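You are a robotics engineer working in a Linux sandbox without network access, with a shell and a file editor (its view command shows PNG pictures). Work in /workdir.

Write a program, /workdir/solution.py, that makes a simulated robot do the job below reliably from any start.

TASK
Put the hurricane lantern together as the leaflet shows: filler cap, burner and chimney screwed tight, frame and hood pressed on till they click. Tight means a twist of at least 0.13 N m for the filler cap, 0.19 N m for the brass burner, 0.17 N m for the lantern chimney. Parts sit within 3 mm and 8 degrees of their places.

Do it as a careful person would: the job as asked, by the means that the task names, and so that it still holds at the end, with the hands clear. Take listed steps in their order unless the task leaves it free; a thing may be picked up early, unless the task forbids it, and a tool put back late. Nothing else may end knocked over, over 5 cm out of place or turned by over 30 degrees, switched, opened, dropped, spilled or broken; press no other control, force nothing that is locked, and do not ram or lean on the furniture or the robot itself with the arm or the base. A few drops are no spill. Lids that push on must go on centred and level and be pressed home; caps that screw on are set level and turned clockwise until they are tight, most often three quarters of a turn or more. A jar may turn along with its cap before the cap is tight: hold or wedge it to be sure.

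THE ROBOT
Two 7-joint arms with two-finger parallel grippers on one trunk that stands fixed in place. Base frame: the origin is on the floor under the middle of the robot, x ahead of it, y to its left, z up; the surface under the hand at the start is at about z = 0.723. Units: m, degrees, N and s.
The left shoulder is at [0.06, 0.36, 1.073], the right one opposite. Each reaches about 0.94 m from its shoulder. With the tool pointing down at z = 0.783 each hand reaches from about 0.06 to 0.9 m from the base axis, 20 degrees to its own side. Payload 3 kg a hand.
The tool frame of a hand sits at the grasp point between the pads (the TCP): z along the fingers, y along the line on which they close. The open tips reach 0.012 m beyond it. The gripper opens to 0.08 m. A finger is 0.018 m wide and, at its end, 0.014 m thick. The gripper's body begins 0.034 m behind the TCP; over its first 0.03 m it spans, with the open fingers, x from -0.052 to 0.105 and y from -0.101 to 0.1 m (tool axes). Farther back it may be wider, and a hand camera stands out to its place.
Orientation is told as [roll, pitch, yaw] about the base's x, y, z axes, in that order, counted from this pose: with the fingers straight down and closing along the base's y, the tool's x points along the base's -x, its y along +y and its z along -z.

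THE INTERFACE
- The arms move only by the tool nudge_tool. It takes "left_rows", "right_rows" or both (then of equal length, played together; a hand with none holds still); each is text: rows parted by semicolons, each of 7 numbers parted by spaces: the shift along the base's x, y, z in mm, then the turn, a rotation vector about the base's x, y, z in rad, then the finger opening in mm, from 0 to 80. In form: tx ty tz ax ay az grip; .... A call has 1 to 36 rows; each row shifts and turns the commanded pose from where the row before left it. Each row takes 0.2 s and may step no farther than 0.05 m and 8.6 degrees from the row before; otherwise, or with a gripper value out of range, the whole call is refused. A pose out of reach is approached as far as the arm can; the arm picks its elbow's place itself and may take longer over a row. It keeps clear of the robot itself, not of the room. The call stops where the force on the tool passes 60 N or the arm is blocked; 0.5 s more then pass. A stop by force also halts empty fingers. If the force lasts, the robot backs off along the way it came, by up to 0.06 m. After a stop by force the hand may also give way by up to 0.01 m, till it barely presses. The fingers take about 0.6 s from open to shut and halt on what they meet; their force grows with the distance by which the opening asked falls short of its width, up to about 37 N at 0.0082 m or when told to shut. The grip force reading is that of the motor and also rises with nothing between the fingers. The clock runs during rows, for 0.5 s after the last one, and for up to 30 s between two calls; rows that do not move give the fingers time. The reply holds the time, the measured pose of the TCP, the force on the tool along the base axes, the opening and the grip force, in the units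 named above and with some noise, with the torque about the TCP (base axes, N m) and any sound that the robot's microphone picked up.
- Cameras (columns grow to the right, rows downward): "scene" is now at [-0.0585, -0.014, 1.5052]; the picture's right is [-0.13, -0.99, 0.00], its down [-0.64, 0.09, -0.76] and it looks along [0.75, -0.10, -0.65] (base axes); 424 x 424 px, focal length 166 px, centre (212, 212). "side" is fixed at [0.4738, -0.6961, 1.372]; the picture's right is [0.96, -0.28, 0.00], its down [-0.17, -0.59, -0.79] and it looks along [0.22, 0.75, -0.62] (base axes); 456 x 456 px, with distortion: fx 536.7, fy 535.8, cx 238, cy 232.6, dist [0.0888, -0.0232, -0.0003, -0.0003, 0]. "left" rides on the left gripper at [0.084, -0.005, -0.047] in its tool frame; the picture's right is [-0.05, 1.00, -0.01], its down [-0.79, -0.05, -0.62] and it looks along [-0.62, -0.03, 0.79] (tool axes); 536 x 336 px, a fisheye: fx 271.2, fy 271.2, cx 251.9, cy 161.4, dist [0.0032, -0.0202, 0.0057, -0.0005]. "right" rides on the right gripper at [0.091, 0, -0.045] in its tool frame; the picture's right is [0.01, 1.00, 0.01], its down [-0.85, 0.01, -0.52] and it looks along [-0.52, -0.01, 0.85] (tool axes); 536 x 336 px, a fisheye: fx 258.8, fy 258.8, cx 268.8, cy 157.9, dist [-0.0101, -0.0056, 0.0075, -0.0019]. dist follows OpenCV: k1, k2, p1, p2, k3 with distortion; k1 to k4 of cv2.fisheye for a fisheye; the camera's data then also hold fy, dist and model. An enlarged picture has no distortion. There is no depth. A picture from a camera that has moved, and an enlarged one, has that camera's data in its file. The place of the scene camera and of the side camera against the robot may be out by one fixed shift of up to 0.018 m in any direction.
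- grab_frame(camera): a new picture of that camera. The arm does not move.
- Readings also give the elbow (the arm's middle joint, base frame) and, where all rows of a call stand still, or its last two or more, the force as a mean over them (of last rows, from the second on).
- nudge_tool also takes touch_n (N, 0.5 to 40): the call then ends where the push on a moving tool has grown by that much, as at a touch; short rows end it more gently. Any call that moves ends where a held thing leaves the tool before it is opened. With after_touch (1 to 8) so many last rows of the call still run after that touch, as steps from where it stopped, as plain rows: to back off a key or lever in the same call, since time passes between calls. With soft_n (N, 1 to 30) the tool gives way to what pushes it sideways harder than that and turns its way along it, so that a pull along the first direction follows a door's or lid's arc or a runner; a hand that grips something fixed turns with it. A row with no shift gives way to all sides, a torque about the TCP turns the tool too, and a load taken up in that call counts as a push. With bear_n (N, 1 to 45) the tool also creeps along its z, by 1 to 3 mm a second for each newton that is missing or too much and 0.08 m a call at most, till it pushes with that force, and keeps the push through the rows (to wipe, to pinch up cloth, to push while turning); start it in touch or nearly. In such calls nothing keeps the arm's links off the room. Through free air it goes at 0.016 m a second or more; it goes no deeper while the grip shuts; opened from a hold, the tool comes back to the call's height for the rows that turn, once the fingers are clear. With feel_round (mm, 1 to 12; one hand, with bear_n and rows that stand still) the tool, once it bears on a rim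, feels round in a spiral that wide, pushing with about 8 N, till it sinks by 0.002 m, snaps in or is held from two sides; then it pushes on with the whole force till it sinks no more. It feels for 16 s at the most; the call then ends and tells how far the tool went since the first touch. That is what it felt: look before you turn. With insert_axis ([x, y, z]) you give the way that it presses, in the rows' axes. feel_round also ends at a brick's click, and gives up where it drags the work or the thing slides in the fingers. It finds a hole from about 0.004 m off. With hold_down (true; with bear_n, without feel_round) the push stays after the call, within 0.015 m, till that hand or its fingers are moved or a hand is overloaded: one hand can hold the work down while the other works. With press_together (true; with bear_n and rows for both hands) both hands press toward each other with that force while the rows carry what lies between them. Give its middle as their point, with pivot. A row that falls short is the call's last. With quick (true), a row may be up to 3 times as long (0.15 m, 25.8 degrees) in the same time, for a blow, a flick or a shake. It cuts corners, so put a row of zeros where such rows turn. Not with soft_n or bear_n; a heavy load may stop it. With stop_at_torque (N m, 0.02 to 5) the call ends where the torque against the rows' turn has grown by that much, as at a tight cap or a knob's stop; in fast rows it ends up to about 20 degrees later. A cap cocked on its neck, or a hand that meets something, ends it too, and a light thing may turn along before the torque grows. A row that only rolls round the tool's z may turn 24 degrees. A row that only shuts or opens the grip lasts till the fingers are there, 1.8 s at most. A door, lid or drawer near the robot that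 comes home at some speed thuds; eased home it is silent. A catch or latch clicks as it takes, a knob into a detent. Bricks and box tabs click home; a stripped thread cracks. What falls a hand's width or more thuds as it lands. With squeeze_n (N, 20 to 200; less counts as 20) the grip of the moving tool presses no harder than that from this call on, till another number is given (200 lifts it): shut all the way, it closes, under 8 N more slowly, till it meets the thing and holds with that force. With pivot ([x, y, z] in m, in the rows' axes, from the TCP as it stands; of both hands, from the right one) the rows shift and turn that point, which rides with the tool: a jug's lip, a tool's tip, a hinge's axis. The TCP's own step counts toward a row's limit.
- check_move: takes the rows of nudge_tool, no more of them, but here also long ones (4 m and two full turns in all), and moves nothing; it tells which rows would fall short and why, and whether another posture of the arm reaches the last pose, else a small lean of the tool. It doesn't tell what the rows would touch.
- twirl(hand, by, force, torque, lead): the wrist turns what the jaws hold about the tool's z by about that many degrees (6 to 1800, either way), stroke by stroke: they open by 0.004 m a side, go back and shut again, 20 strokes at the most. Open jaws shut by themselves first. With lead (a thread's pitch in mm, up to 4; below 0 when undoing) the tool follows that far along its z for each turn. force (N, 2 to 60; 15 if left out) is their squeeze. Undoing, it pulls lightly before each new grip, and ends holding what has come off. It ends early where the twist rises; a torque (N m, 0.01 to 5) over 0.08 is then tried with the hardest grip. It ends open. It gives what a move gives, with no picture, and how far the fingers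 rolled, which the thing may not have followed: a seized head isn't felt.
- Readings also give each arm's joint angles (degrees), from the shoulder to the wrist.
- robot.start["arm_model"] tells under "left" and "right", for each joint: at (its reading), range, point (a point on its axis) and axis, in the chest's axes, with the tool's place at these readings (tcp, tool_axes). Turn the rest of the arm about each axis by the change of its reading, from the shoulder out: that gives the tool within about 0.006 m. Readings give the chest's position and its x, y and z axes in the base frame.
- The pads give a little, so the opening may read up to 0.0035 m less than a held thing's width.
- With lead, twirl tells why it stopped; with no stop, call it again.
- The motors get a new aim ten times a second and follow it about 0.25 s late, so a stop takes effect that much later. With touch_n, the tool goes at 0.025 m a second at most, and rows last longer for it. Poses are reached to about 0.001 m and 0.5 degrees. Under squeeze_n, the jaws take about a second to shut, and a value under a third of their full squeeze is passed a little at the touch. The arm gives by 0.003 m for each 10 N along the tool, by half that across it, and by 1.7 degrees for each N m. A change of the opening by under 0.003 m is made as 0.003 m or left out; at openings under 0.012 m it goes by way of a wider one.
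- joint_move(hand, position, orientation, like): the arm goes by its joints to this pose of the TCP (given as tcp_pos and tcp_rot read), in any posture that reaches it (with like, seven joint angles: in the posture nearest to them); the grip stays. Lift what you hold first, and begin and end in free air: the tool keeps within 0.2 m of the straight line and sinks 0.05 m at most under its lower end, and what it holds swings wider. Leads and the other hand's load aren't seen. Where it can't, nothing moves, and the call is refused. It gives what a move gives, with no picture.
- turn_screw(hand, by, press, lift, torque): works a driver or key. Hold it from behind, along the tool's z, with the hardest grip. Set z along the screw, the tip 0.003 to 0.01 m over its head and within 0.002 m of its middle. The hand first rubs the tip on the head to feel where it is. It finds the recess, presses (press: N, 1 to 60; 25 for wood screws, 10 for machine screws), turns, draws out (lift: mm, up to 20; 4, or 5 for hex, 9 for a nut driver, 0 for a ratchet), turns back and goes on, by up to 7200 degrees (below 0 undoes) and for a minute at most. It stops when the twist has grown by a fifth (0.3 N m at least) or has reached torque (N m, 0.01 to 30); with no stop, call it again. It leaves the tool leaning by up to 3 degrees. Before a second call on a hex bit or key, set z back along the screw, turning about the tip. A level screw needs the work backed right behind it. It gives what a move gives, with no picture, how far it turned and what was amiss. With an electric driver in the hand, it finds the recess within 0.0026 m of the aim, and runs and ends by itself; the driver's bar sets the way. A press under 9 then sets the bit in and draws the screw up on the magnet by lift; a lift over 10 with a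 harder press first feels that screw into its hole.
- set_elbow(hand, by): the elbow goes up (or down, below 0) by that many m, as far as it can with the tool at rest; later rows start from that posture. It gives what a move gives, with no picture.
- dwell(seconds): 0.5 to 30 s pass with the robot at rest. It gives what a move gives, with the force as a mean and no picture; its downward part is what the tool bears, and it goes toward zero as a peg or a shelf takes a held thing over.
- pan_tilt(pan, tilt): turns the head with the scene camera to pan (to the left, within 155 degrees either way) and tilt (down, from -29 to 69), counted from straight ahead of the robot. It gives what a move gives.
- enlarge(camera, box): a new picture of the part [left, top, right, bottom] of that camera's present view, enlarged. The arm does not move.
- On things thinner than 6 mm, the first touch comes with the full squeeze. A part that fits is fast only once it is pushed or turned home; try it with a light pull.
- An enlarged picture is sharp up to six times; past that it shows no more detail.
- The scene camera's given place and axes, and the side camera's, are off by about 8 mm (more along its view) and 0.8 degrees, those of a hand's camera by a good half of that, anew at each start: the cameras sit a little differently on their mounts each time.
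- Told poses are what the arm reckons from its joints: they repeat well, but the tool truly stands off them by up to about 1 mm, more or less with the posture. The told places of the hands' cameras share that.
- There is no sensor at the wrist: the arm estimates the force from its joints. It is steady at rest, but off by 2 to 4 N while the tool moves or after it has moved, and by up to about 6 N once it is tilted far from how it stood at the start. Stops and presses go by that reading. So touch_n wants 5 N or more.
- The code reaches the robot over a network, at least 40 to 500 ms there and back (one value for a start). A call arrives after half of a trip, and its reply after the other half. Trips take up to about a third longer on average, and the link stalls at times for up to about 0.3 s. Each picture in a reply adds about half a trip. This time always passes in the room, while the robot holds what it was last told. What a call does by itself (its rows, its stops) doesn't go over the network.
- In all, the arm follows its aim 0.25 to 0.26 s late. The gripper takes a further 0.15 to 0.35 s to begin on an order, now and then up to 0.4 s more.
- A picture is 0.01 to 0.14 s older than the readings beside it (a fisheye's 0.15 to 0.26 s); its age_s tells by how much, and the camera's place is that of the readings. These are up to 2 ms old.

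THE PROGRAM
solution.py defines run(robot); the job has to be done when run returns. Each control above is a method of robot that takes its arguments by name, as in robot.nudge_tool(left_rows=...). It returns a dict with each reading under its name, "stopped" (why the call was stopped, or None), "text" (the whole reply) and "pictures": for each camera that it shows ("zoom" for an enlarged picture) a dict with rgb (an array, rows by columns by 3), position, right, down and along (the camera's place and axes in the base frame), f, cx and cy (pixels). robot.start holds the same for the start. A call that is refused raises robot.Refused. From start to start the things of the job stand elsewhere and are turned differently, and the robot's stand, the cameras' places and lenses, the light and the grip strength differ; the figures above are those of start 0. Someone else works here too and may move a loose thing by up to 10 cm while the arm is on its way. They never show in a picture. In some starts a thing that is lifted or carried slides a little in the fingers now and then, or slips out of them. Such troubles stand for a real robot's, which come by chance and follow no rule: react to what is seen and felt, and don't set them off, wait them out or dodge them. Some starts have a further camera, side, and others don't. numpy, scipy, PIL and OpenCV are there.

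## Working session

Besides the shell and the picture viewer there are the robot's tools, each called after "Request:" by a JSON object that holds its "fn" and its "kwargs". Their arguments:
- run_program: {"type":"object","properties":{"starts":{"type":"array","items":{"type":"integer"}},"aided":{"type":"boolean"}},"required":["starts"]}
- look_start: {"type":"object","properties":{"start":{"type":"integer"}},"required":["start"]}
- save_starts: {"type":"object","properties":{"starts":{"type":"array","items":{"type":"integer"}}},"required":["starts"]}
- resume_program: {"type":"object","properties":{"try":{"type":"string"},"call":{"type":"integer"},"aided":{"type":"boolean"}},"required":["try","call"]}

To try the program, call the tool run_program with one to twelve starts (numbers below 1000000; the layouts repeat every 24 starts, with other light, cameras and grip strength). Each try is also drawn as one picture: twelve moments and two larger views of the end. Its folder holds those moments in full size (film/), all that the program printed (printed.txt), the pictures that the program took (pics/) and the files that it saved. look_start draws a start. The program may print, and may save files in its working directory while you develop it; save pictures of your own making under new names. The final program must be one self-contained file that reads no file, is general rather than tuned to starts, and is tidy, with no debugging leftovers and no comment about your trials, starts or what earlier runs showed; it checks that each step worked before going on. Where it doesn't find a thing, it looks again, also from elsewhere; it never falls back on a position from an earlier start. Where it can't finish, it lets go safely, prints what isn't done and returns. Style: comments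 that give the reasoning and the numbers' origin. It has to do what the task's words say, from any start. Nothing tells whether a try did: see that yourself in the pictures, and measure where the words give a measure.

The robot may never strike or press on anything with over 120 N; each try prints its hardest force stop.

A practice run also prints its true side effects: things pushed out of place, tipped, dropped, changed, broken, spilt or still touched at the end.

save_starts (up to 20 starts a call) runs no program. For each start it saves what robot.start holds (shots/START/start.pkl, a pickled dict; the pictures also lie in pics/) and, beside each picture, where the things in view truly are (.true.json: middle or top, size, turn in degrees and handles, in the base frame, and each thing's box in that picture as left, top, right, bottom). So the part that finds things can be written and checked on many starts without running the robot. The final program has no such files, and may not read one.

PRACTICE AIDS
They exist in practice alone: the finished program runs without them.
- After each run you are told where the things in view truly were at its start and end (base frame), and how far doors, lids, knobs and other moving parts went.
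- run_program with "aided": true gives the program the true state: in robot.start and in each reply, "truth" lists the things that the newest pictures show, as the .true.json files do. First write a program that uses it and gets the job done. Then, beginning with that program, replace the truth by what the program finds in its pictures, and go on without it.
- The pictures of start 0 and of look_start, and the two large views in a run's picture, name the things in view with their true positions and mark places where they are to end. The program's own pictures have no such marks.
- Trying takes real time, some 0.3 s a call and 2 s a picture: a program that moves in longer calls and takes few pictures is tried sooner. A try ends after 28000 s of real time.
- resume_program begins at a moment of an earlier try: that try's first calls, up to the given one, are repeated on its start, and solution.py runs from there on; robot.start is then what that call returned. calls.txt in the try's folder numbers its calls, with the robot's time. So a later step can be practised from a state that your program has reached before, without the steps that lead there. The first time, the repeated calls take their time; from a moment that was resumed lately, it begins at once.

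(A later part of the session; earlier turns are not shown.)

```bash
cd /workdir && cat src/e_arms.py
```

```text
# --------------------------------------------------------------------------------------
# The arms: their reach, their bulk, their moves and their cameras.
# --------------------------------------------------------------------------------------

class Trouble(Exception):
    """A step did not go as planned."""


class Box:
    def __init__(self, pose, low, high):
        self.pose, self.low, self.high = pose, np.minimum(low, high), np.maximum(low, high)

    def hides(self, points, eye, margin=1.5):
        p = self.pose.local(points)
        ray = self.pose.local(eye) - p + 1e-9
        a, b = (self.low - margin - p) / ray, (self.high + margin - p) / ray
        return np.maximum(np.minimum(a, b).max(-1), 0) < np.minimum(np.maximum(a, b).min(-1), 1)


# Corners in tool axes, from the data sheet and from pictures that one hand took of the other.
# A finger's y counts from its pad's face.
FINGER = [((-9, 0, -8), (9, 14.5, 12)), ((-10, 5, -17), (10, 21, -8)), ((-10.5, 7, -36), (10.5, 26, -17))]
PALM = [((-21, -102, -105), (21, 102, -34)), ((-53, -18, -90), (0, 18, -45)),
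        ((-46, -46, -270), (46, 46, -100)), ((-75, 0, -155), (0, 75, -105))]
CAMERA = [((72, -22, -92), (116, 22, -47)), ((20, -8, -105), (80, 8, -65))]
FULL_STRETCH = 717.0  # shoulder to wrist; the links add up to 719


def finger_corners(opening):
    return [[(x, side * (y + opening / 2), z) for x, y, z in corners] for corners in FINGER for side in (1, -1)]


def hand_points(opening):
    """Points all over the hand, closer on the fingers."""
    points = []
    for boxes, spacing in ((finger_corners(opening), 4), (PALM + CAMERA, 12)):
        for low, high in boxes:
            block = grid(*(np.linspace(a, b, 2 + int(abs(b - a) / spacing)) for a, b in zip(low, high)))
            points.append(block[((block == low) | (block == high)).any(1)])
    return np.vstack(points)


def finger_outline(opening):
    """The straight edges of the fingers that their own hand's camera sees, measured in its pictures."""
    lines = opening / 2 * Y + np.array([
        [(8.8, 9.7, -4.9), (8.8, 9.6, 10.35)], [(8.8, 1.5, 10.35), (8.8, 14.5, 10.35)],
        [(8.8, 8.7, -4.9), (-8.8, 8.7, -5.1)], [(-8.8, 1.5, -5.1), (-8.8, 8.7, -5.1)],
        [(8.8, 1.5, -4.9), (8.8, 8.7, -4.9)], [(-8.8, 7.8, -5.1), (-10, 16.9, -21)],
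        [(8.8, 14.5, 10.35), (8.8, 14.7, -4.9)], [(8.8, 15.8, -4.9), (10.4, 26.75, -24)]])
    return Shape([Lines(lines), Lines(lines * [1, -1, 1])])


class Link:
    """The line to the robot, with its newest readings and the clicks heard so far."""

    def __init__(self, robot):
        self.robot, self.readings, self.clicks = robot, robot.start, 0

    def call(self, name, **arguments):
        try:
            reply = getattr(self.robot, name)(**arguments)
        except self.robot.Refused as refusal:
            raise Trouble(f"{name} was refused: {refusal}")
        if "left_tcp_pos" in reply:
            self.readings = reply
        self.clicks += bool(re.search("heard:.*(snap|click)", reply["text"]))
        return reply


class Arm:
    def __init__(self, link, name):
        self.link, self.name = link, name
        self.side = 1 if name == "left" else -1
        self.opening = 80.0
        start = link.robot.start
        chest = Pose(1000 * np.array(start["chest position"]), np.array(start["chest axes"]).T)
        model = start["arm_model"][name]
        self.zero = np.radians(model["at"])
        self.low, self.high = np.radians(model["range"]).T
        self.pivots = chest(1000 * np.array(model["point"]))
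        self.axes = unit(np.array(model["axis"])) @ chest.R.T
        self.zero_tool = chest @ Pose(1000 * np.array(model["tcp"]), np.array(model["tool_axes"]).T)
        self.shoulder = self.pivots[0]
        picture = start["pictures"][name]
        self.lens = picture["f"], np.array([picture["cx"], picture["cy"]]), picture["rgb"].shape[1::-1]
        self.camera_seat = self.pose.inverse() @ camera_pose(picture)
        self.mount = Mount()

    # ---- readings

    def read(self, what):
        return np.array(self.link.readings[f"{self.name}_{what}"], float)

    @property
    def pose(self):
        turn = Rotation.from_euler("xyz", self.read("tcp_rot"), degrees=True).as_matrix()
        return Pose(1000 * self.read("tcp_pos"), turn @ DOWN)

    @property
    def width(self):
        return 1000 * float(self.read("gripper_width"))

    @property
    def force(self):
        return self.read("wrist_force")

    def bearing(self, point):
        return heading(point - self.shoulder)

    def distance(self, points):
        return np.linalg.norm((points - self.shoulder)[..., :2], axis=-1)

    # ---- reach

    def chain(self, joints):
        """Tool pose and joint axes for many postures at once."""
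        R, p = np.eye(3)[None].repeat(len(joints), 0), np.zeros((len(joints), 3))
        axes, pivots = [], []
        for axis, pivot, turn in zip(self.axes, self.pivots, (joints - self.zero).T):
            axes.append(R @ axis)
            pivots.append(R @ pivot + p)
            R = R @ rot(turn[:, None] * axis)
            p = pivots[-1] - R @ pivot
        return R @ self.zero_tool.p + p, R @ self.zero_tool.R, np.stack(axes, 1), np.stack(pivots, 1)

    def solve(self, poses):
        """Postures for tool poses, and the slack of each: how many mm the arm could still stretch,
        less if a joint is near its stop (1 mm a degree). Below 0 the pose is out of reach."""
        p, R = np.array([pose.p for pose in poses]), np.array([pose.R for pose in poses])
        usual = np.radians([0, 35, 0, 95, 0, 50, 0])  # elbow up, hand down over the table
        joints = usual[None].repeat(len(p), 0)
        joints[:, 0] = np.arctan2(*(p - self.shoulder)[:, 1::-1].T) * self.axes[0, 2]
        _, now, axes, _ = self.chain(joints)
        own = now.transpose(0, 2, 1) @ R
        roll = np.arctan2(own[:, 1, 0] - own[:, 0, 1], own[:, 0, 0] + own[:, 1, 1])
        middle = (self.low[6] + self.high[6]) / 2
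        roll *= np.sign((axes[:, 6] * now[:, :, 2]).sum(1))
        joints[:, 6] = middle + np.radians(wrap(np.degrees(roll - middle)))
        for _ in range(25):
            at, now, axes, pivots = self.chain(joints)
            miss = np.c_[(p - at) / 300, rotvec(R @ now.transpose(0, 2, 1))]
            slopes = np.concatenate([np.cross(axes, at[:, None] - pivots) / 300, axes], 2)
            normal = slopes.transpose(0, 2, 1) @ slopes + 0.002 * np.eye(6)
            step = (slopes @ np.linalg.solve(normal, miss[..., None]))[..., 0]
            joints = joints + step / np.maximum(1, np.abs(step).max(1, keepdims=True) / 0.4)
            joints[:, 3] = np.maximum(joints[:, 3], np.radians(30))  # the arm is straight at 27
        stretch = FULL_STRETCH - np.linalg.norm(pivots[:, 4] + p - at - self.shoulder, axis=1)
        stops = np.degrees(np.minimum(joints - self.low, self.high - joints).min(1)) - 4
        slack = np.minimum(stretch, stops)
        return joints, np.where(np.linalg.norm(miss, axis=1) < 0.01, slack, np.minimum(slack, -1))

    def bulk(self, poses, joints, points):
        """Where the points that ride with the tool are at each pose, and the underside of the
        wrist, a ball of 65 mm."""
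        riding = np.array([pose(points) for pose in poses], np.float32)
        ball = 65 * unit(grid(range(-2, 3), range(-2, 3), (-2, -1)))
        return np.concatenate([riding, self.chain(joints)[3][:, 4, None] + ball], 1, dtype=np.float32)

    # ---- moves

    def play(self, rows, **options):
        """Runs rows, and tells whether one of the stops that were asked for ended them."""
        for first in range(0, len(rows), 36):
            text = ";".join(" ".join(f"{value:.5f}" for value in (*row, self.opening)) for row in rows[first:first + 36])
            reply = self.link.call("nudge_tool", **{f"{self.name}_rows": text}, **options)
            if reply["stopped"] and options.keys() & {"touch_n", "stop_at_torque", "feel_round"}:
                return True
            if reply["stopped"]:
                raise Trouble(reply["stopped"])
        return False

    def move(self, *poses, step=35.0, turn=8.0, rest=2, **options):
        """Goes through the poses with at most step mm and turn degrees a row, then rests for some rows.
        Rows are relative, so a push that the arm bears at the start is kept up."""
        rows, last = [], self.pose
        for pose in poses:
            distance, angle = last.gap(pose)
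            count = max(1, int(np.ceil(max(distance / step, angle / turn))))
            rows += [np.r_[pose.p - last.p, rotvec(pose.R @ last.R.T)] / count] * count
            last = pose
        return self.play(rows + [np.zeros(6)] * rest, **options)

    def shift(self, by, step=5.0, **options):
        return self.move(self.pose.moved(by), step=step, **options)

    def roll(self, angle, turn, **options):
        return self.move(self.pose.turned(about(self.pose.axis, -angle), self.pose.p), turn=turn, **options)

    def settle(self, pose):
        """Takes out the error that a move leaves. Each move errs by 0.3 mm anew, so twice is enough."""
        for _ in range(2):
            if self.pose.gap(pose)[0] > 0.35:
                self.move(pose)

    def jaws(self, opening, **options):
        self.opening = min(opening, 80.0)
        self.play([np.zeros(6)], **options)

    def press(self, push, unloaded, rounds=4):
        """Bears down with this push (N) and with none sideways; unloaded is the force reading in free air.
        Far out, the arm gives by 0.55 mm a newton and, as it does, strays outward by 0.3 of that."""
        outward = unit((self.pose.p - self.shoulder) * [1, 1, 0])
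        for _ in range(rounds):
            force = self.force - unloaded
            if abs(push - force[2]) < 2.5 and np.hypot(*force[:2]) < 3:
                break
            self.shift(0.55 * (force[2] - push) * (Z + 0.3 * outward) + 0.15 * force * [1, 1, 0], step=4)

    # ---- pictures

    def look(self, point, radius, at_fingers=False):
        """An enlarged picture of as much of the ball round a point as the camera has in view."""
        q = self.mount.correct(self.pose @ self.camera_seat).local(point)
        f, centre, size = self.lens
        half = np.clip(f * np.arcsin(min(1, radius / np.linalg.norm(q))), size[0] / 12, size[1] / 2)
        middle = centre + f * np.arctan2(np.hypot(q[0], q[1]), q[2]) * unit(q[:2])
        middle = np.clip(middle, half, np.array(size) - half)
        box = [int(value) for value in (*(middle - half), *(middle + half))]
        picture = self.link.call("enlarge", camera=self.name, box=box)["pictures"]["zoom"]
        blockers = [] if at_fingers else finger_corners(self.width) + PALM[:1]
        return View(picture, self.mount, [Box(self.pose, *corners) for corners in blockers])
```

```bash
cd /workdir && cat src/f_bench.py
```

```text
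# --------------------------------------------------------------------------------------
# The bench: what stands where, and how a hand gets about over it.
# --------------------------------------------------------------------------------------

TABLE_Z = 723.0  # as the task tells it, good to 10 mm; the tank's foot then tells it better
# Where the cameras go to look the table over (x, y, height over it), and where to if that was not enough.
SURVEYS = [[(560, 390, 397), (560, 180, 397), (560, -230, 397), (560, -30, 397)],
           [(610, 500, 380), (590, 290, 380), (560, 80, 380), (610, -340, 380), (590, -130, 380)]]


class Relief:
    """The height of everything on the table, in cells of 2 mm: tight, and with room to spare."""
    XS, YS = np.arange(200, 1150, 2), np.arange(-800, 900, 2)

    def __init__(self, board, things, clear=None):
        cells = grid(self.XS, self.YS, [0]).reshape(len(self.XS), -1, 3)
        along, across, _ = np.moveaxis(board.pose.local(cells), -1, 0)
        half = board.shape.cloud.max(0)
        behind, beside = along - half[0], abs(across) - half[1]
        ground = board.pose.p[2] - BOARD_THICKNESS * ((abs(along) > half[0]) | (beside > 0))
        tops = np.zeros(ground.shape, np.float32)
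        for thing in things:
            np.maximum.at(tops, self.cell(thing.cloud), thing.cloud[:, 2])
        # What stands round the board is not charted. Whatever is beside it is taken for 65 mm
        # high, and behind it the leaflet for leaning back; but none of it stands where a part does.
        uncharted = np.maximum(65 * (beside > 20), np.clip(2.2 * (behind - 25), 0, 260))
        if clear is not None:
            uncharted *= np.linalg.norm((cells - clear.middle)[..., :2], axis=-1) > clear.shape.radius + 20
        disc = cv2.getStructuringElement(cv2.MORPH_ELLIPSE, (13, 13))
        self.tight = np.maximum(ground, cv2.dilate(tops, np.ones((3, 3))))
        self.roomy = np.maximum(ground + uncharted, cv2.dilate(tops, disc) + 6)

    def cell(self, points):
        return tuple(np.clip((points[..., k] - axis[0] + 1) // 2, 0, len(axis) - 1).astype(np.int16)
                     for k, axis in enumerate((self.XS, self.YS)))

    def depths(self, points):
        """How deep points lie under the tight relief, and under the roomy one."""
        cell = self.cell(points)
        return self.tight[cell] - points[..., 2], self.roomy[cell] - points[..., 2]

    def costs(self, arm, poses, opening):
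        """How bad each tool pose is: about 1 for being a little cramped, endless out of reach."""
        joints, slack = arm.solve(poses)
        costs = np.full(len(poses), np.inf)
        good = np.flatnonzero(slack > 4)
        if len(good):
            tight, roomy = self.depths(arm.bulk([poses[k] for k in good], joints[good], hand_points(opening)))
            costs[good] = (10 * np.clip(tight.max(1), 0, 30) + np.clip(roomy, 0, 8).sum(1) / 100
                           + 3 * ramp(slack[good], 25, 4) ** 2)
        return costs


class Bench:
    def __init__(self, robot):
        self.link = Link(robot)
        self.arms = [Arm(self.link, "left"), Arm(self.link, "right")]
        self.arm = None  # the one at work; the other is parked
        self.lantern = make_parts(1.0)[0]  # the tank, and all that has been put on it
        self.loose = []  # the parts that are still to go on
        self.board = self.stands = None
        self.load = self.hold = None  # the part in the hand, and its pose in the tool's axes
        self.measured_by = None  # the arm that measured the lantern's pose last

    # ---- getting about

    def standing(self, but=None):
        things = [self.lantern, self.stands, *self.loose]
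        return [thing for thing in things if thing and thing.pose and thing not in (but, self.load)]

    def relief(self, but=None):
        board = self.board or Thing(make_board(2.0)[0], Pose([650, 0, TABLE_Z + 15]))
        return Relief(board, self.standing(but), but)

    def travel(self, goal, arm=None):
        """Up as far as need be, across and down. The tool turns as it would if the joints went
        straight from one posture to the other, which keeps the wrist off its stops."""
        arm = arm or self.arm
        start = arm.pose
        first, last = arm.solve([start, goal])[0]
        count = 2 + int(max(start.gap(goal)[0] / 25, np.degrees(abs(last - first)[4:].max()) / 7))
        shares = np.linspace(0, 1, count)
        joints = first + shares[:, None] * (last - first)
        path = [Pose(start.toward(goal, share).p, R) for share, R in zip(shares, arm.chain(joints)[1])]
        points = hand_points(max(arm.opening, arm.width))
        if self.load:
            points = np.vstack([points, self.hold(self.load.shape.cloud)])
        depths = self.relief().depths(arm.bulk(path, arm.solve(path)[0], points))[1].max(1)
        cruise = max([pose.p[2] + depth + 10 for pose, depth in zip(path, depths) if depth > -10], default=0)
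        path = [pose.moved(max(0, cruise - pose.p[2]) * Z) for pose in path]
        arm.move(*path, goal, step=26 if self.load else 40)
        if arm.pose.gap(goal)[0] > 12:
            raise Trouble(f"the {arm.name} hand did not get where it was sent")

    def park(self, arm):
        """Beside the table, out of the other arm's way."""
        pose = Pose([450, 420 * arm.side, TABLE_Z + 290], tool_axes(0))
        if arm.pose.gap(pose)[0] > 20:
            self.travel(pose, arm)

    def use(self, arm):
        for other in self.arms:
            if other is not arm:
                self.park(other)
        self.arm = arm

    def nearer_arm(self, point):
        return min(self.arms, key=lambda arm: arm.distance(point))

    # ---- close looks

    def look_from(self, thing, turn, distance=190):
        """A picture of a thing from one side (turn) of the arm's bearing: as steep and as near as
        the arm's reach and the things in the way allow."""
        arm, middle, radius = self.arm, thing.middle, thing.shape.extent + 12
        poses, wishes = [], []
        for more, lean, aside in itertools.product((0, 40, 90, 150), (0, 10, 20, 30, 40), (0, -15, 15, 40)):
            R = tool_axes(arm.bearing(middle) + turn + aside * np.sign(turn), lean)
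            ray = R @ about(Y, -28) @ Z  # midway between the picture's upper edge and the fingertips
            poses.append(Pose(middle - (max(distance, 2.5 * radius) + more) * ray - R @ arm.camera_seat.p, R))
            wishes.append(more / 50 + abs(lean - 5) / 15 + abs(aside) / 15)
        sights = np.linspace(middle, [pose(arm.camera_seat.p) for pose in poses], 60)
        blocked = (self.relief(thing).depths(sights)[0] > 0).any(0)
        costs = self.relief().costs(arm, poses, arm.opening) + wishes + 6 * blocked
        if not np.isfinite(costs.min()):
            raise Trouble("it is too far away to look at")
        self.travel(poses[costs.argmin()])
        return arm.look(middle, radius)

    def look_round(self, thing):
        self.arm.opening = 80
        return [self.look_from(thing, turn) for turn in (-25, 25)]

    def locate(self, part):
        """Measures a loose part from two sides."""
        views = [view.past(*self.standing(part)) for view in self.look_round(part)]
        found = fit(part.shape, views, part.pose, blurs=(4, 3, 2, 1.2, 0.7, 0.4, 0.25))
        if found.pose.tilt < 3:
            upright = Pose(found.pose.p, swing(found.pose.axis, Z) @ found.pose.R)
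            found = fit(part.shape, views, upright, tilt=0.05)
        if found.support < 0.6 * part.clarity:
            part.mistaken.append(part.middle)
            raise Trouble("it is not where it was seen")
        part.pose = found.pose

    def measure_lantern(self, extra=()):
        """Measures the lantern from two sides, with these bodies in the pictures as well."""
        lantern = self.lantern
        views = self.look_round(Thing(Shape([*lantern.shape.bodies, *extra]), lantern.pose))
        found = self.fit_lantern(views)
        if found.support < 0.3:
            raise Trouble("the lantern is not where it was seen")
        lantern.pose, self.measured_by = found.pose, self.arm
        return views

    def fit_lantern(self, views, **options):
        """First its axis, then which way round it stands."""
        shape = self.lantern.shape
        axis = fit(shape.core(), views, self.lantern.pose, blurs=(6, 4, 2.5, 1.5), tilt=0.05, **options).pose
        guess = likeliest(shape, views, [axis @ Pose(R=about(Z, turn)) for turn in range(0, 360, 6)], blur=2)
        return fit(shape, views, guess, blurs=(3, 2, 1.2, 0.7, 0.4, 0.25), tilt=0.05, **options)

    def calibrate(self, arm, first):
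        """Finds how a hand's camera truly sits, from its own fingers and from the tank, far and near.
        The first hand also measures the tank's size, which is returned."""
        self.use(arm)
        views, fingers = [], []
        for turn, distance, arm.opening in ((0, 330, 10), (-35, 190, 40), (35, 190, 80)):
            views.append(self.look_from(self.lantern, turn, distance))
            view = arm.look(arm.pose(-8 * Z), arm.width / 2 + 34, at_fingers=True)
            fingers.append((view, finger_outline(arm.width), arm.pose))
        steps = np.arange(-13, 14)
        shifts = grid(steps, steps, 1.3 * steps)
        hits, tried = sum(view.tally_edges(shape, pose.p - shifts @ view.told.R.T, pose.R, 0.6)
                          for view, shape, pose in fingers)
        arm.mount.error = np.r_[shifts[np.argmax(hits / (tried + 60))], 0, 0, 0]
        freedom = {"scale_spread": 0.03} if first else {"shift": 0.3}
        guess = self.fit_lantern(views, **freedom).pose if first else self.lantern.pose
        found = fit(self.lantern.shape, views, guess, blurs=(2, 1.2, 1.2, 0.7, 0.7, 0.4, 0.25, 0.25), tilt=0.05,
                    mount=arm.mount, anchors=fingers, **freedom)
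        if found.support < 0.4:
            raise Trouble("what looked like the tank is something else")
        self.lantern.pose, self.measured_by = found.pose, arm
        return found.scale

    # ---- looking the table over

    def scan(self, viewpoints):
        """Four enlarged pictures from each viewpoint, with the fingers leaned back out of the way."""
        views, R = [], tool_axes(0, -8)
        for x, y, height in viewpoints:
            eye = np.array([x, y, TABLE_Z + height])
            self.use(self.nearer_arm(eye))
            self.arm.opening = 80
            self.travel(Pose(eye - R @ self.arm.camera_seat.p, R))
            views += [self.arm.look(spot, 140) for spot in grid((x + 70, x + 265), (y - 110, y + 110), [TABLE_Z])]
        for arm in self.arms:
            arm.mount.tint = np.median([chroma(view.rgb[::8, ::8]) for view in views if view.mount is arm.mount], (0, 1, 2))
        return views

    def floor(self, step, lift=0.0):
        level = self.board.pose.p[2] if self.board else TABLE_Z + BOARD_THICKNESS
        return grid(np.arange(495, 990, step), np.arange(-540, 720, step), [level - BOARD_THICKNESS / 2 + lift])

    def find_lantern(self, views):
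        core = self.lantern.shape.core()
        poses = search(core, views, self.floor(4), [np.eye(3)], slack=4 if self.board else 7, count=1)
        if not poses:
            raise Trouble("the tank is nowhere to be seen")
        self.lantern.pose = poses[0]

    def set_up(self, viewpoints):
        """Finds the tank, checks both cameras on it, and then finds the board and the parts."""
        views = self.scan(viewpoints)
        self.lantern = make_parts(1.0)[0]
        self.find_lantern(views)
        near, far = sorted(self.arms, key=lambda arm: arm.distance(self.lantern.middle))
        scale, pose = self.calibrate(near, first=True), self.lantern.pose
        self.lantern, *self.loose = make_parts(scale)
        self.lantern.pose = pose
        self.calibrate(far, first=False)
        for view in views:
            view.clue_maps.clear()

        rim, stands = make_board(scale)
        floor = pose.p + grid(np.arange(-130, 100, 5), np.arange(-200, 200, 5), [0])
        poses = search(rim, views, floor, [about(Z, turn) for turn in np.arange(-15, 16, 1.5)], slack=4, count=1)
        found = fit(rim, views, poses[0], blurs=(3, 2, 1), shift=(10, 10, 0.01), tilt=0.01) if poses else None
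        if not found or found.support < 0.3:
            raise Trouble("the felt board is nowhere to be seen")
        self.board, self.stands = Thing(rim, found.pose), Thing(stands, found.pose)
        self.find_parts(views)

    def survey(self, viewpoints):
        """Looks the table over again, after something has been moved or dropped."""
        views = self.scan(viewpoints)
        self.find_lantern(views)
        self.lantern.pose = self.fit_lantern(showing(views, self.lantern.middle)).pose
        self.measured_by = None
        self.find_parts([view.past(self.lantern) for view in views])

    def find_parts(self, views):
        """The big, plainly seen parts come first, so that their knobs are not taken for small parts."""
        order = sorted(self.loose, key=lambda part: (-part.clarity, -part.shape.extent))
        for part in order:
            if part.pose:
                part.pose, merit = self.best_pose(part, views, [part.pose])
                part.pose = part.pose if merit > 0.7 else None
        for part in order:
            if part.pose:
                continue
            # The frame mostly lies on its side and the plate on its stand. Else a part stands,
            # unless it leans on something or has fallen.
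            usual = ((75,), 0) if part.name == "frame" else ((0,), 14 * (part.name == "plate"))
            best = None, 0.0
            for tilts, lift in dict.fromkeys([usual, ((0,), 0), ((20, 50, 80, 105, 180), 0)]):
                step = 4 if part.name == "frame" else 2.5
                guesses = search(part.shape, views, self.floor(step, lift), orientations(part.shape, tilts), step)
                best = max(best, self.best_pose(part, views, guesses), key=lambda entry: entry[1])
                if best[1] > 0.7:
                    break
            part.pose = best[0] if best[1] > 0.35 else None

    def best_pose(self, part, views, guesses):
        """Fits each guess. Returns the best pose that is not inside another thing, and its merit:
        about 1 for the true part, under 0.5 for a chance likeness."""
        taken = cKDTree(np.vstack([thing.cloud for thing in self.standing(part)]))
        best = None, 0.0
        for guess in guesses:
            seeing = showing(views, guess(part.shape.middle))
            found = fit(part.shape, seeing, guess, blurs=(3, 2, 1.2, 0.7, 0.5), shift=(10, 10, 2))
            there = Thing(part.shape, found.pose)
            shared = np.mean(taken.query(there.cloud[::5])[0] < 3.5)
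            doubts = sum(np.linalg.norm(there.middle - place) < 10 for place in part.mistaken)
            merit = found.support / part.clarity * ramp(shared, 0.5, 0.2) * 0.7 ** doubts
            best = max(best, (found.pose, merit), key=lambda entry: entry[1])
        return best


def showing(views, point):
    return [view for view in views if view.shows(point[None])[0]]
```

```bash
cd /workdir && for f in dev/dbg.py dev/lib.py dev/t1.py dev/p0.py dev/p8.py dev/lg.sh dev/res.sh dev/ov.py dev/mont.py dev/truth.py; do echo "#### $f"; cat $f; done; ls runs; ls runs/018* runs/019* | head -40
```

```text
#### dev/dbg.py
import pickle, time, re
np.set_printoptions(precision=2,suppress=True,linewidth=200)
NAMES={'tank':'lantern tank','cap':'filler cap','burner':'brass burner','wick':'wick holder','cone':'burner cone','plate':'globe plate','globe':'glass globe','guard':'wire guard','frame':'lantern frame','chimney':'lantern chimney','hood':'lantern hood'}
TRUTH={}; LOG=open('log.txt','w'); NCALL=[0]; SHOTS=[]
def log(*a): print(*a,file=LOG,flush=True)
def tpose(n):
    t=TRUTH[NAMES[n]]; return Pose(np.r_[t['centre'][:2],t['foot_top_z'][0]]*1000,about(Z,t['yaw']))
def tstr(*ns): return ' | '.join(f"{n} {[round(v*1000) for v in t['centre']]} yaw {t['yaw']} tilt {t['tilt']} z {[round(v*1000) for v in t['foot_top_z']]}" for n in ns for t in [TRUTH.get(NAMES[n])] if t)
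_call=Link.call
def _dcall(self,name,**k):
    if not TRUTH: TRUTH.update({t['name']:t for t in self.robot.start.get('truth',[])})
    NCALL[0]+=1
    r=_call(self,name,**k)
    TRUTH.update({t['name']:t for t in r.get('truth',[])})
    if name not in('enlarge','grab_frame'):
        extra=[l for l in r['text'].split('\n') if not re.match(r'(t:|stops so far|left_|right_|chest|head pan|left joints|right joints)',l)]
        hs=[k['hand']] if 'hand' in k else [h for h in('left','right') if h+'_rows' in k]
        o={a:b for a,b in k.items() if not a.endswith('rows') and a!='hand'}
        s=' '.join(f"{h[0]} {np.array(r[h+'_tcp_pos'])*1000} {np.array(r[h+'_tcp_rot'])} F{np.array(r[h+'_wrist_force'])} M{np.array(r[h+'_wrist_torque'])} w{1000*r[h+'_gripper_width']:.1f} g{r[h+'_gripper_force']}" for h in hs if h+'_tcp_pos' in r)
        log(f"  #{NCALL[0]} {name[:5]} t{r.get('t')}",o or '',re.sub(r'\s+',' ',s),extra or '')
    return r
Link.call=_dcall
def overlay(view,items,name):
    im=(255*(view.rgb/255)**.75).astype('uint8').copy()
    for (shape,pose,scale),col in zip(items,[(255,0,0),(0,255,0),(255,255,0)]):
        P,_=shape.edges(pose.local(view.camera.p)/scale,max(1,shape.extent/20)); W=pose(P*scale); W=W[view.shows(W)]
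        for u,v in view.project(W): cv2.circle(im,(int(round(u*8)),int(round(v*8))),6,col,-1,cv2.LINE_AA,3)
    cv2.imwrite(f'o_{NCALL[0]:03d}_{name}.jpg',im[::-1,::-1,::-1])
_look=Arm.look; KEEP=[False]; TAG=['']
_vinit=View.__init__
def _dvinit(self,picture,mount,boxes=()):
    _vinit(self,picture,mount,boxes); self.picture=picture
View.__init__=_dvinit
def _dlook(self,point,radius,*a,**k):
    v=_look(self,point,radius,*a,**k)
    if v is not None and KEEP[0]:
        z=dict(v.picture); z['png']=cv2.imencode('.png',z.pop('rgb'))[1]
        z.update(tag=TAG[0],cam=self.name,call=NCALL[0],tool=(self.pose.p,self.pose.R),seat=(self.camera_seat.p,self.camera_seat.R),width=self.width,mount=self.mount.error.copy(),
                 boxes=[(b.pose.p,b.pose.R,b.low,b.high) for b in v.boxes],truth={n:TRUTH.get(m) for n,m in NAMES.items()},point=point)
        with open('shots.pkl','ab') as f: pickle.dump(z,f)
    return v
Arm.look=_dlook
import io,base64,zlib
RESUME=None
def checkpoint(name,state,robot):
    G=globals()
    class P(pickle.Pickler):
        def persistent_id(s,o):
            if o is robot: return 'robot'
            if isinstance(o,type) and G.get(o.__name__) is o: return o.__name__
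            if isinstance(o,Shape):
                for k,v in SHAPES.items():
                    if v is o: return 'S:'+k
    with open(f'ck_{name}.pkl','wb') as f: P(f).dump((NCALL[0],TRUTH,state))
    log('CHECKPOINT',name,'call',NCALL[0])
def restore(robot):
    class U(pickle.Unpickler):
        def persistent_load(s,i): return robot if i=='robot' else SHAPES[i[2:]] if i[:2]=='S:' else globals()[i]
    NCALL[0],t,state=U(io.BytesIO(zlib.decompress(base64.b85decode(RESUME)))).load(); TRUTH.update(t); return state
#### dev/lib.py
import glob,sys,pickle,time
sys.path.insert(0,'/workdir/dev')
for _f in sorted(glob.glob('/workdir/src/[a-y]_*.py')): exec(compile(open(_f).read(),_f,'exec'))
from mont import mont
np.set_printoptions(precision=2,suppress=True,linewidth=170)
def overlay(view,shape,pose,scale,col=(255,0,0),im=None,k=1,sp=None):
    if im is None: im=cv2.resize((255*(view.rgb/255)**.75).astype('uint8'),None,fx=k,fy=k,interpolation=cv2.INTER_CUBIC)
    P,_=shape.edges(pose.local(view.camera.p)/scale,sp or max(.8,shape.extent/25)); W=pose(P*scale); W=W[view.shows(W)]
    for u,v in (view.project(W)+.5)*k-.5: cv2.circle(im,(int(round(u*8)),int(round(v*8))),6,col,-1,cv2.LINE_AA,3)
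    return im
def load(run):
    out=[]
    with open(sorted(glob.glob(f'/workdir/runs/{run}*'))[-1]+'/shots.pkl','rb') as f:
        while True:
            try: out.append(pickle.load(f))
            except EOFError: return out
def mkview(s,mount=None):
    if mount is None: mount=Mount(); mount.error=s['mount'].copy()
    v=View(dict(s,rgb=cv2.imdecode(s['png'],1)),mount,[Box(Pose(p,R),a,b) for p,R,a,b in s['boxes']]); v.s=s; return v
#### dev/t1.py
from lib import *
CAL=pickle.load(open('cal.pkl','rb'))
def setup(k):
    c=CAL[k]; S=load(c['dir']); M={h:Mount() for h in('left','right')}
    V=[mkview(s,M[s['cam']]) for s in S if s['tag'][:4]=='surv']
    for h in M: M[h].error=c[h].copy(); M[h].tint=np.median([chroma(v.rgb[::8,::8]) for v in V if v.mount is M[h]],(0,1,2))
    return c,S,M,V,S[-1]['truth']
if __name__=='__main__':
  for k in map(int,sys.argv[1:]):
    c,S,M,V,T=setup(k); s=c['scale']; z=c['T'][0][2]-3
    floor=np.stack(np.meshgrid(np.arange(495,985,2.5),np.arange(-440,620,2.5),[z]),-1).reshape(-1,3)
    for n,sh in SHAPES.items():
        if n=='tank': continue
        t0=time.time(); C=search(sh,s,V,floor,(0,75) if n=='frame' else (0,),lift=14*(n=='plate')); t1=time.time()-t0
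        o=[]
        for P in C:
            vs=[v for v in V if v.shows(P(sh.middle)[None])[0]]; F=fit(sh,vs,P,s,blurs=(3,2,1.2,.7,.5))
            o.append('%s%.2f/%.2f'%('*' if np.linalg.norm(F.pose(s*sh.middle)-np.array(T[n]['centre'])*1000)<(12 if n=='frame' else 4) else ' ',P.score,F.support))
        print(k,n.ljust(7),'t%2d'%T[n]['tilt'],'%.1f %.1f'%(t1,time.time()-t0-t1),' '.join(o))
#### dev/p0.py
class S: scale=1.0
st=S()
def viewpose(a,P,yaw,lean,d,off=20):
    R=tool_axes(yaw,lean); ray=R@np.array([-np.sin(np.radians(off)),0,np.cos(np.radians(off))])
    return Pose(P-ray*d-R@a.camera_seat.p,R)
def travel(a,pose,z=900,**k):
    p0=a.aim; z=max(z,min(p0.p[2],pose.p[2]))
    return a.move(Pose([*p0.p[:2],max(z,p0.p[2])],p0.R),Pose([*pose.p[:2],max(z,pose.p[2])],pose.R),pose,**k)
def settle(a,pose):
    for _ in range(2):
        if a.pose.gap(pose)[0]>.35: a.move(Pose(a.aim.p+pose.p-a.pose.p,a.aim.R))
def park(a): a.opening=80; travel(a,Pose([450,400*a.side,1000],tool_axes(0)),z=1000)
def calibrate(a,guess,ss=.03):
    c=guess(SHAPES['tank'].middle); az=a.bearing(c); vs=[]; A=[]
    for lean,d,off,w in [(5,330,25,10),(15,150,30,80)]:
        a.opening=w; a.move(viewpose(a,c,az,lean,d,off),rest=3); vs.append(a.look(c,75))
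        v=a.look(a.pose(-8*Z),w/2+38); v.boxes=[]; A.append((v,FingerOutline(a.width),a.pose))
    F=fit(SHAPES['tank'],vs,guess,st.scale,blurs=(5,3,3,2,1.2,.7,.4,.25,.25),tilt=.05,scale_spread=ss,mount=a.mount,anchors=A)
    log('calib',a.name,F.pose.p,heading(F.pose.R[:,0]),F.scale,F.support,a.mount.error,tstr('tank')); st.scale=F.scale
    return F.pose
def see(a,n,guess,tilt=.05,shift=5,views=(),tag='',shape=None,rad=None):
    sh=shape or SHAPES[n]; TAG[0]=n+tag; v=a.look(guess(sh.middle),rad or sh.extent+8)
    if v is None: log('no view',n); st.sup=0; return guess,None
    F=fit(sh,[*views,v],guess,st.scale,tilt=tilt,shift=shift); overlay(v,[(sh,F.pose,st.scale)],n+tag); st.sup=F.support
    log('see',n,tag,F.pose.p,'d',F.pose.p-guess.p,'axis',np.degrees(F.pose.axis[:2]),'yaw %.1f'%heading(F.pose.R[:,0]),round(F.support,2),tstr(n))
    return F.pose,v
def locate(a,n,guess,tilt=.05,d=200,shape=None,z=900):
    c=guess((shape or SHAPES[n]).middle); az=a.bearing(c)
    travel(a,viewpose(a,c,az-25,10,d,28),z=z,rest=2); P,v=see(a,n,guess,tilt,shape=shape)
    a.move(viewpose(a,c,az+25,10,d,28),rest=2); return see(a,n,P,tilt,views=[v],shape=shape)[0]
def fetch(a,n,grasp,opening,z=900,up=25,**k):
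    for _ in range(3):
        a.opening=80; P=locate(a,n,tpose(n),z=z); g=grasp(P); a.opening=opening; travel(a,g.moved(up*Z),z=min(z,a.aim.p[2]),rest=2); see(a,n,P,tag='pre')
        if np.linalg.norm(tpose(n).p-P.p)<5: break
    a.move(g,step=10); settle(a,g); a.jaws(0,**k); return a.pose.inverse()@P
def snap(link,P,name,rad=90):
    pic=st.side; q=camera_pose(pic).local(P); u,v=np.array([pic['cx'],pic['cy']])+pic['f']*q[:2]/q[2]; h=pic['f']*rad/q[2]
    z=link.call('enlarge',camera='side',box=[int(max(0,u-h)),int(max(0,v-h)),int(min(456,u+h)),int(min(456,v+h))])['pictures']['zoom']
    cv2.imwrite(f'o_{NCALL[0]:03d}_{name}.jpg',z['rgb'][...,::-1])
def begin(robot):
    global st; KEEP[0]=True
    if RESUME: st=restore(robot)
    else:
        st.link=Link(robot); st.L,st.R=Arm(st.link,'left'),Arm(st.link,'right'); st.side={k:v for k,v in robot.start['pictures'].get('side',{}).items() if k!='rgb'}
    return st.link,st.L,st.R
def ck(n): checkpoint(n,st,st.link.robot)
def roll(a,by,n=1,rest=3,pre=0,**k): return a.play([np.zeros(6)]*pre+[np.r_[0,0,0,0,0,np.radians(by/n)]]*n+[np.zeros(6)]*rest,**k)
def peek(a,*ns): a.look(a.pose(10*Z),70); log(tstr(*ns))
def shift(a,d,step=4,rest=2,**k): return a.move(a.aim.moved(d),step=step,rest=rest,**k)
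def press(a,force,base,n=4):
    out=unit((a.pose.p-a.shoulder)*[1,1,0])
    for _ in range(n):
        F=a.read('wrist_force')-base; e=force-F[2]
        if abs(e)<2.5 and np.hypot(*F[:2])<2.5: break
        shift(a,-.55*e*(Z+.3*out)+.15*F*[1,1,0])
BASE=np.array([0,.5,-1.3])
def seat(z,off=np.zeros(3)): return st.T(st.scale*(off+z*Z))
def hover(a,n,foot,R,z=880,up=8):
    g=Pose(foot+up*Z-R@st.held.p,R); travel(a,g,z=z,rest=2)
    P,_=see(a,n,a.pose@st.held,tilt=3,shift=1.,tag='held'); log('held',st.held.p,(a.pose.inverse()@P).p)
    g=g.moved((1-up)*Z); a.move(g,step=6); settle(a,g)
def lower(a,n,by):
    a.move(a.aim.moved(-by*Z),step=1.5,touch_n=6,rest=1)
    log('foot z over tank',st.T.local((a.pose@st.held).p)/st.scale); see(a,n,a.pose@st.held,tilt=3,shift=1.,tag='on')
#### dev/p8.py
def run(robot):
    link,L,R=begin(robot); Rt=tool_axes(0,-8)
    def go(a,y): a.move(Pose(np.array([560,y,1120])-Rt@a.camera_seat.p,Rt),rest=2)
    def tiles(a,y):
        TAG[0]='survey%d'%y
        for x,r in ((635,140),(830,140)):
            for dy in (-110,110): a.look(np.array([x,y+dy,727.]),r)
    go(L,390); go(R,-230); tiles(L,390); tiles(R,-230); go(R,-30); tiles(R,-30); park(R); go(L,180); tiles(L,180)
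    for a in (L,R):
        TAG[0]='cal'; calibrate(a,tpose('tank'))
        for n in NAMES:
            c=np.array(TRUTH[NAMES[n]]['centre'])*1000
            if n=='tank' or (c[1]>0)!=(a is L): continue
            TAG[0]=n; az=a.bearing(c)
            for k in (-25,25):
                Ps=[viewpose(a,c,az+k,l,230,28) for l in (0,10,20)]; ok=a.slack(Ps)>3; P=Ps[ok.argmax() if ok.any() else -1]
                (travel(a,P,z=880,rest=2) if k<0 else a.move(P,rest=2)); a.look(c,SHAPES[n].extent+10)
        park(a)
    pickle.dump(dict(left=L.mount.error,right=R.mount.error,scale=st.scale,truth=TRUTH),open('meta.pkl','wb'))
#### dev/lg.sh
#!/bin/bash
cd /workdir; d=$(ls -d runs/$1* | tail -1); echo $d; date
sed -e "s/; the commanded pose now lies on the row's line, as far along as the tool got//; s/the force on the tool changed by as much as was asked/TOUCH/; s/  */ /g; s/'//g" $d/log.txt
#### dev/res.sh
#!/bin/bash
# res.sh RUN NAME : append checkpoint to solution.py
cd /workdir; d=$(ls -d runs/$1* | tail -1)
python3 -c "
import base64,zlib
print('RESUME=%r'%base64.b85encode(zlib.compress(open('$d/ck_$2.pkl','rb').read())))" >> solution.py
echo $d; grep "CHECKPOINT $2 " $d/log.txt; wc -c solution.py
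#### dev/ov.py
import sys,glob,re,cv2; from mont import mont
d=sorted(glob.glob(f'/workdir/runs/{sys.argv[1]}*'))[-1]
fs=[f for f in sorted(glob.glob(d+'/o_*.jpg')) if re.search(sys.argv[2],f.split('/')[-1])]
size=int(sys.argv[3]) if len(sys.argv)>3 else 400
mont([cv2.imread(f)[...,::-1] for f in fs],'a.png',min(len(fs),max(1,1700//size)),size=size,labels=[f.split('/')[-1][2:-4] for f in fs])
#### dev/mont.py
import cv2,numpy as np,sys
def mont(ims,o,c=4,size=None,labels=None):
    ims=[i.copy() for i in ims]
    if size: ims=[cv2.resize(i,(size,int(size*i.shape[0]/i.shape[1])),interpolation=cv2.INTER_AREA) for i in ims]
    H=max(i.shape[0] for i in ims);W=max(i.shape[1] for i in ims)
    ims=[np.pad(i,((0,H-i.shape[0]),(0,W-i.shape[1]),(0,0))) for i in ims]
    if labels:
        for i,l in zip(ims,labels):
            cv2.putText(i,str(l),(3,14),0,.45,(0,0,0),3);cv2.putText(i,str(l),(3,14),0,.45,(255,255,0),1)
    while len(ims)%c: ims.append(ims[0]*0)
    cv2.imwrite('/workdir/view/'+o,np.vstack([np.hstack(ims[i:i+c]) for i in range(0,len(ims),c)])[...,::-1])
#### dev/truth.py
import json,pickle,glob
def truth(s):
    T={}
    for c in ['scene','side','left','right']:
        try: d=json.load(open(f'/workdir/shots/{s}/pics/000_{c}.true.json'))
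        except: continue
        for x in d['things']: T.setdefault(x['name'],x)
    return T
def start(s): return pickle.load(open(f'/workdir/shots/{s}/start.pkl','rb'))
PARTS=['lantern tank','wick holder','brass burner','burner cone','globe plate','glass globe','wire guard','lantern frame','lantern chimney','lantern hood','filler cap']
003_start4
005_start0
006_start20
007_start20
008_start0
008_start16
008_start3
008_start9
009_start20
010_start20
011_start20
012_start20
013_start20
014_start20
015_start20
016_start20
017_start20
018_start24
018_start25
018_start26
018_start27
018_start28
018_start29
018_start30
018_start31
018_start32
018_start33
018_start34
018_start35
019_start36
019_start37
019_start38
019_start39
019_start40
019_start41
019_start42
019_start43
019_start44
019_start45
019_start46
019_start47
runs/018_start24:
calls.txt
film
film.png
log.txt
meta.pkl
pics
printed.txt
shots.pkl
solution.py

runs/018_start25:
calls.txt
film
film.png
log.txt
meta.pkl
pics
printed.txt
shots.pkl
solution.py

runs/018_start26:
calls.txt
film
film.png
log.txt
meta.pkl
pics
printed.txt
shots.pkl
solution.py

runs/018_start27:
calls.txt
film
film.png
log.txt
meta.pkl
pics
```

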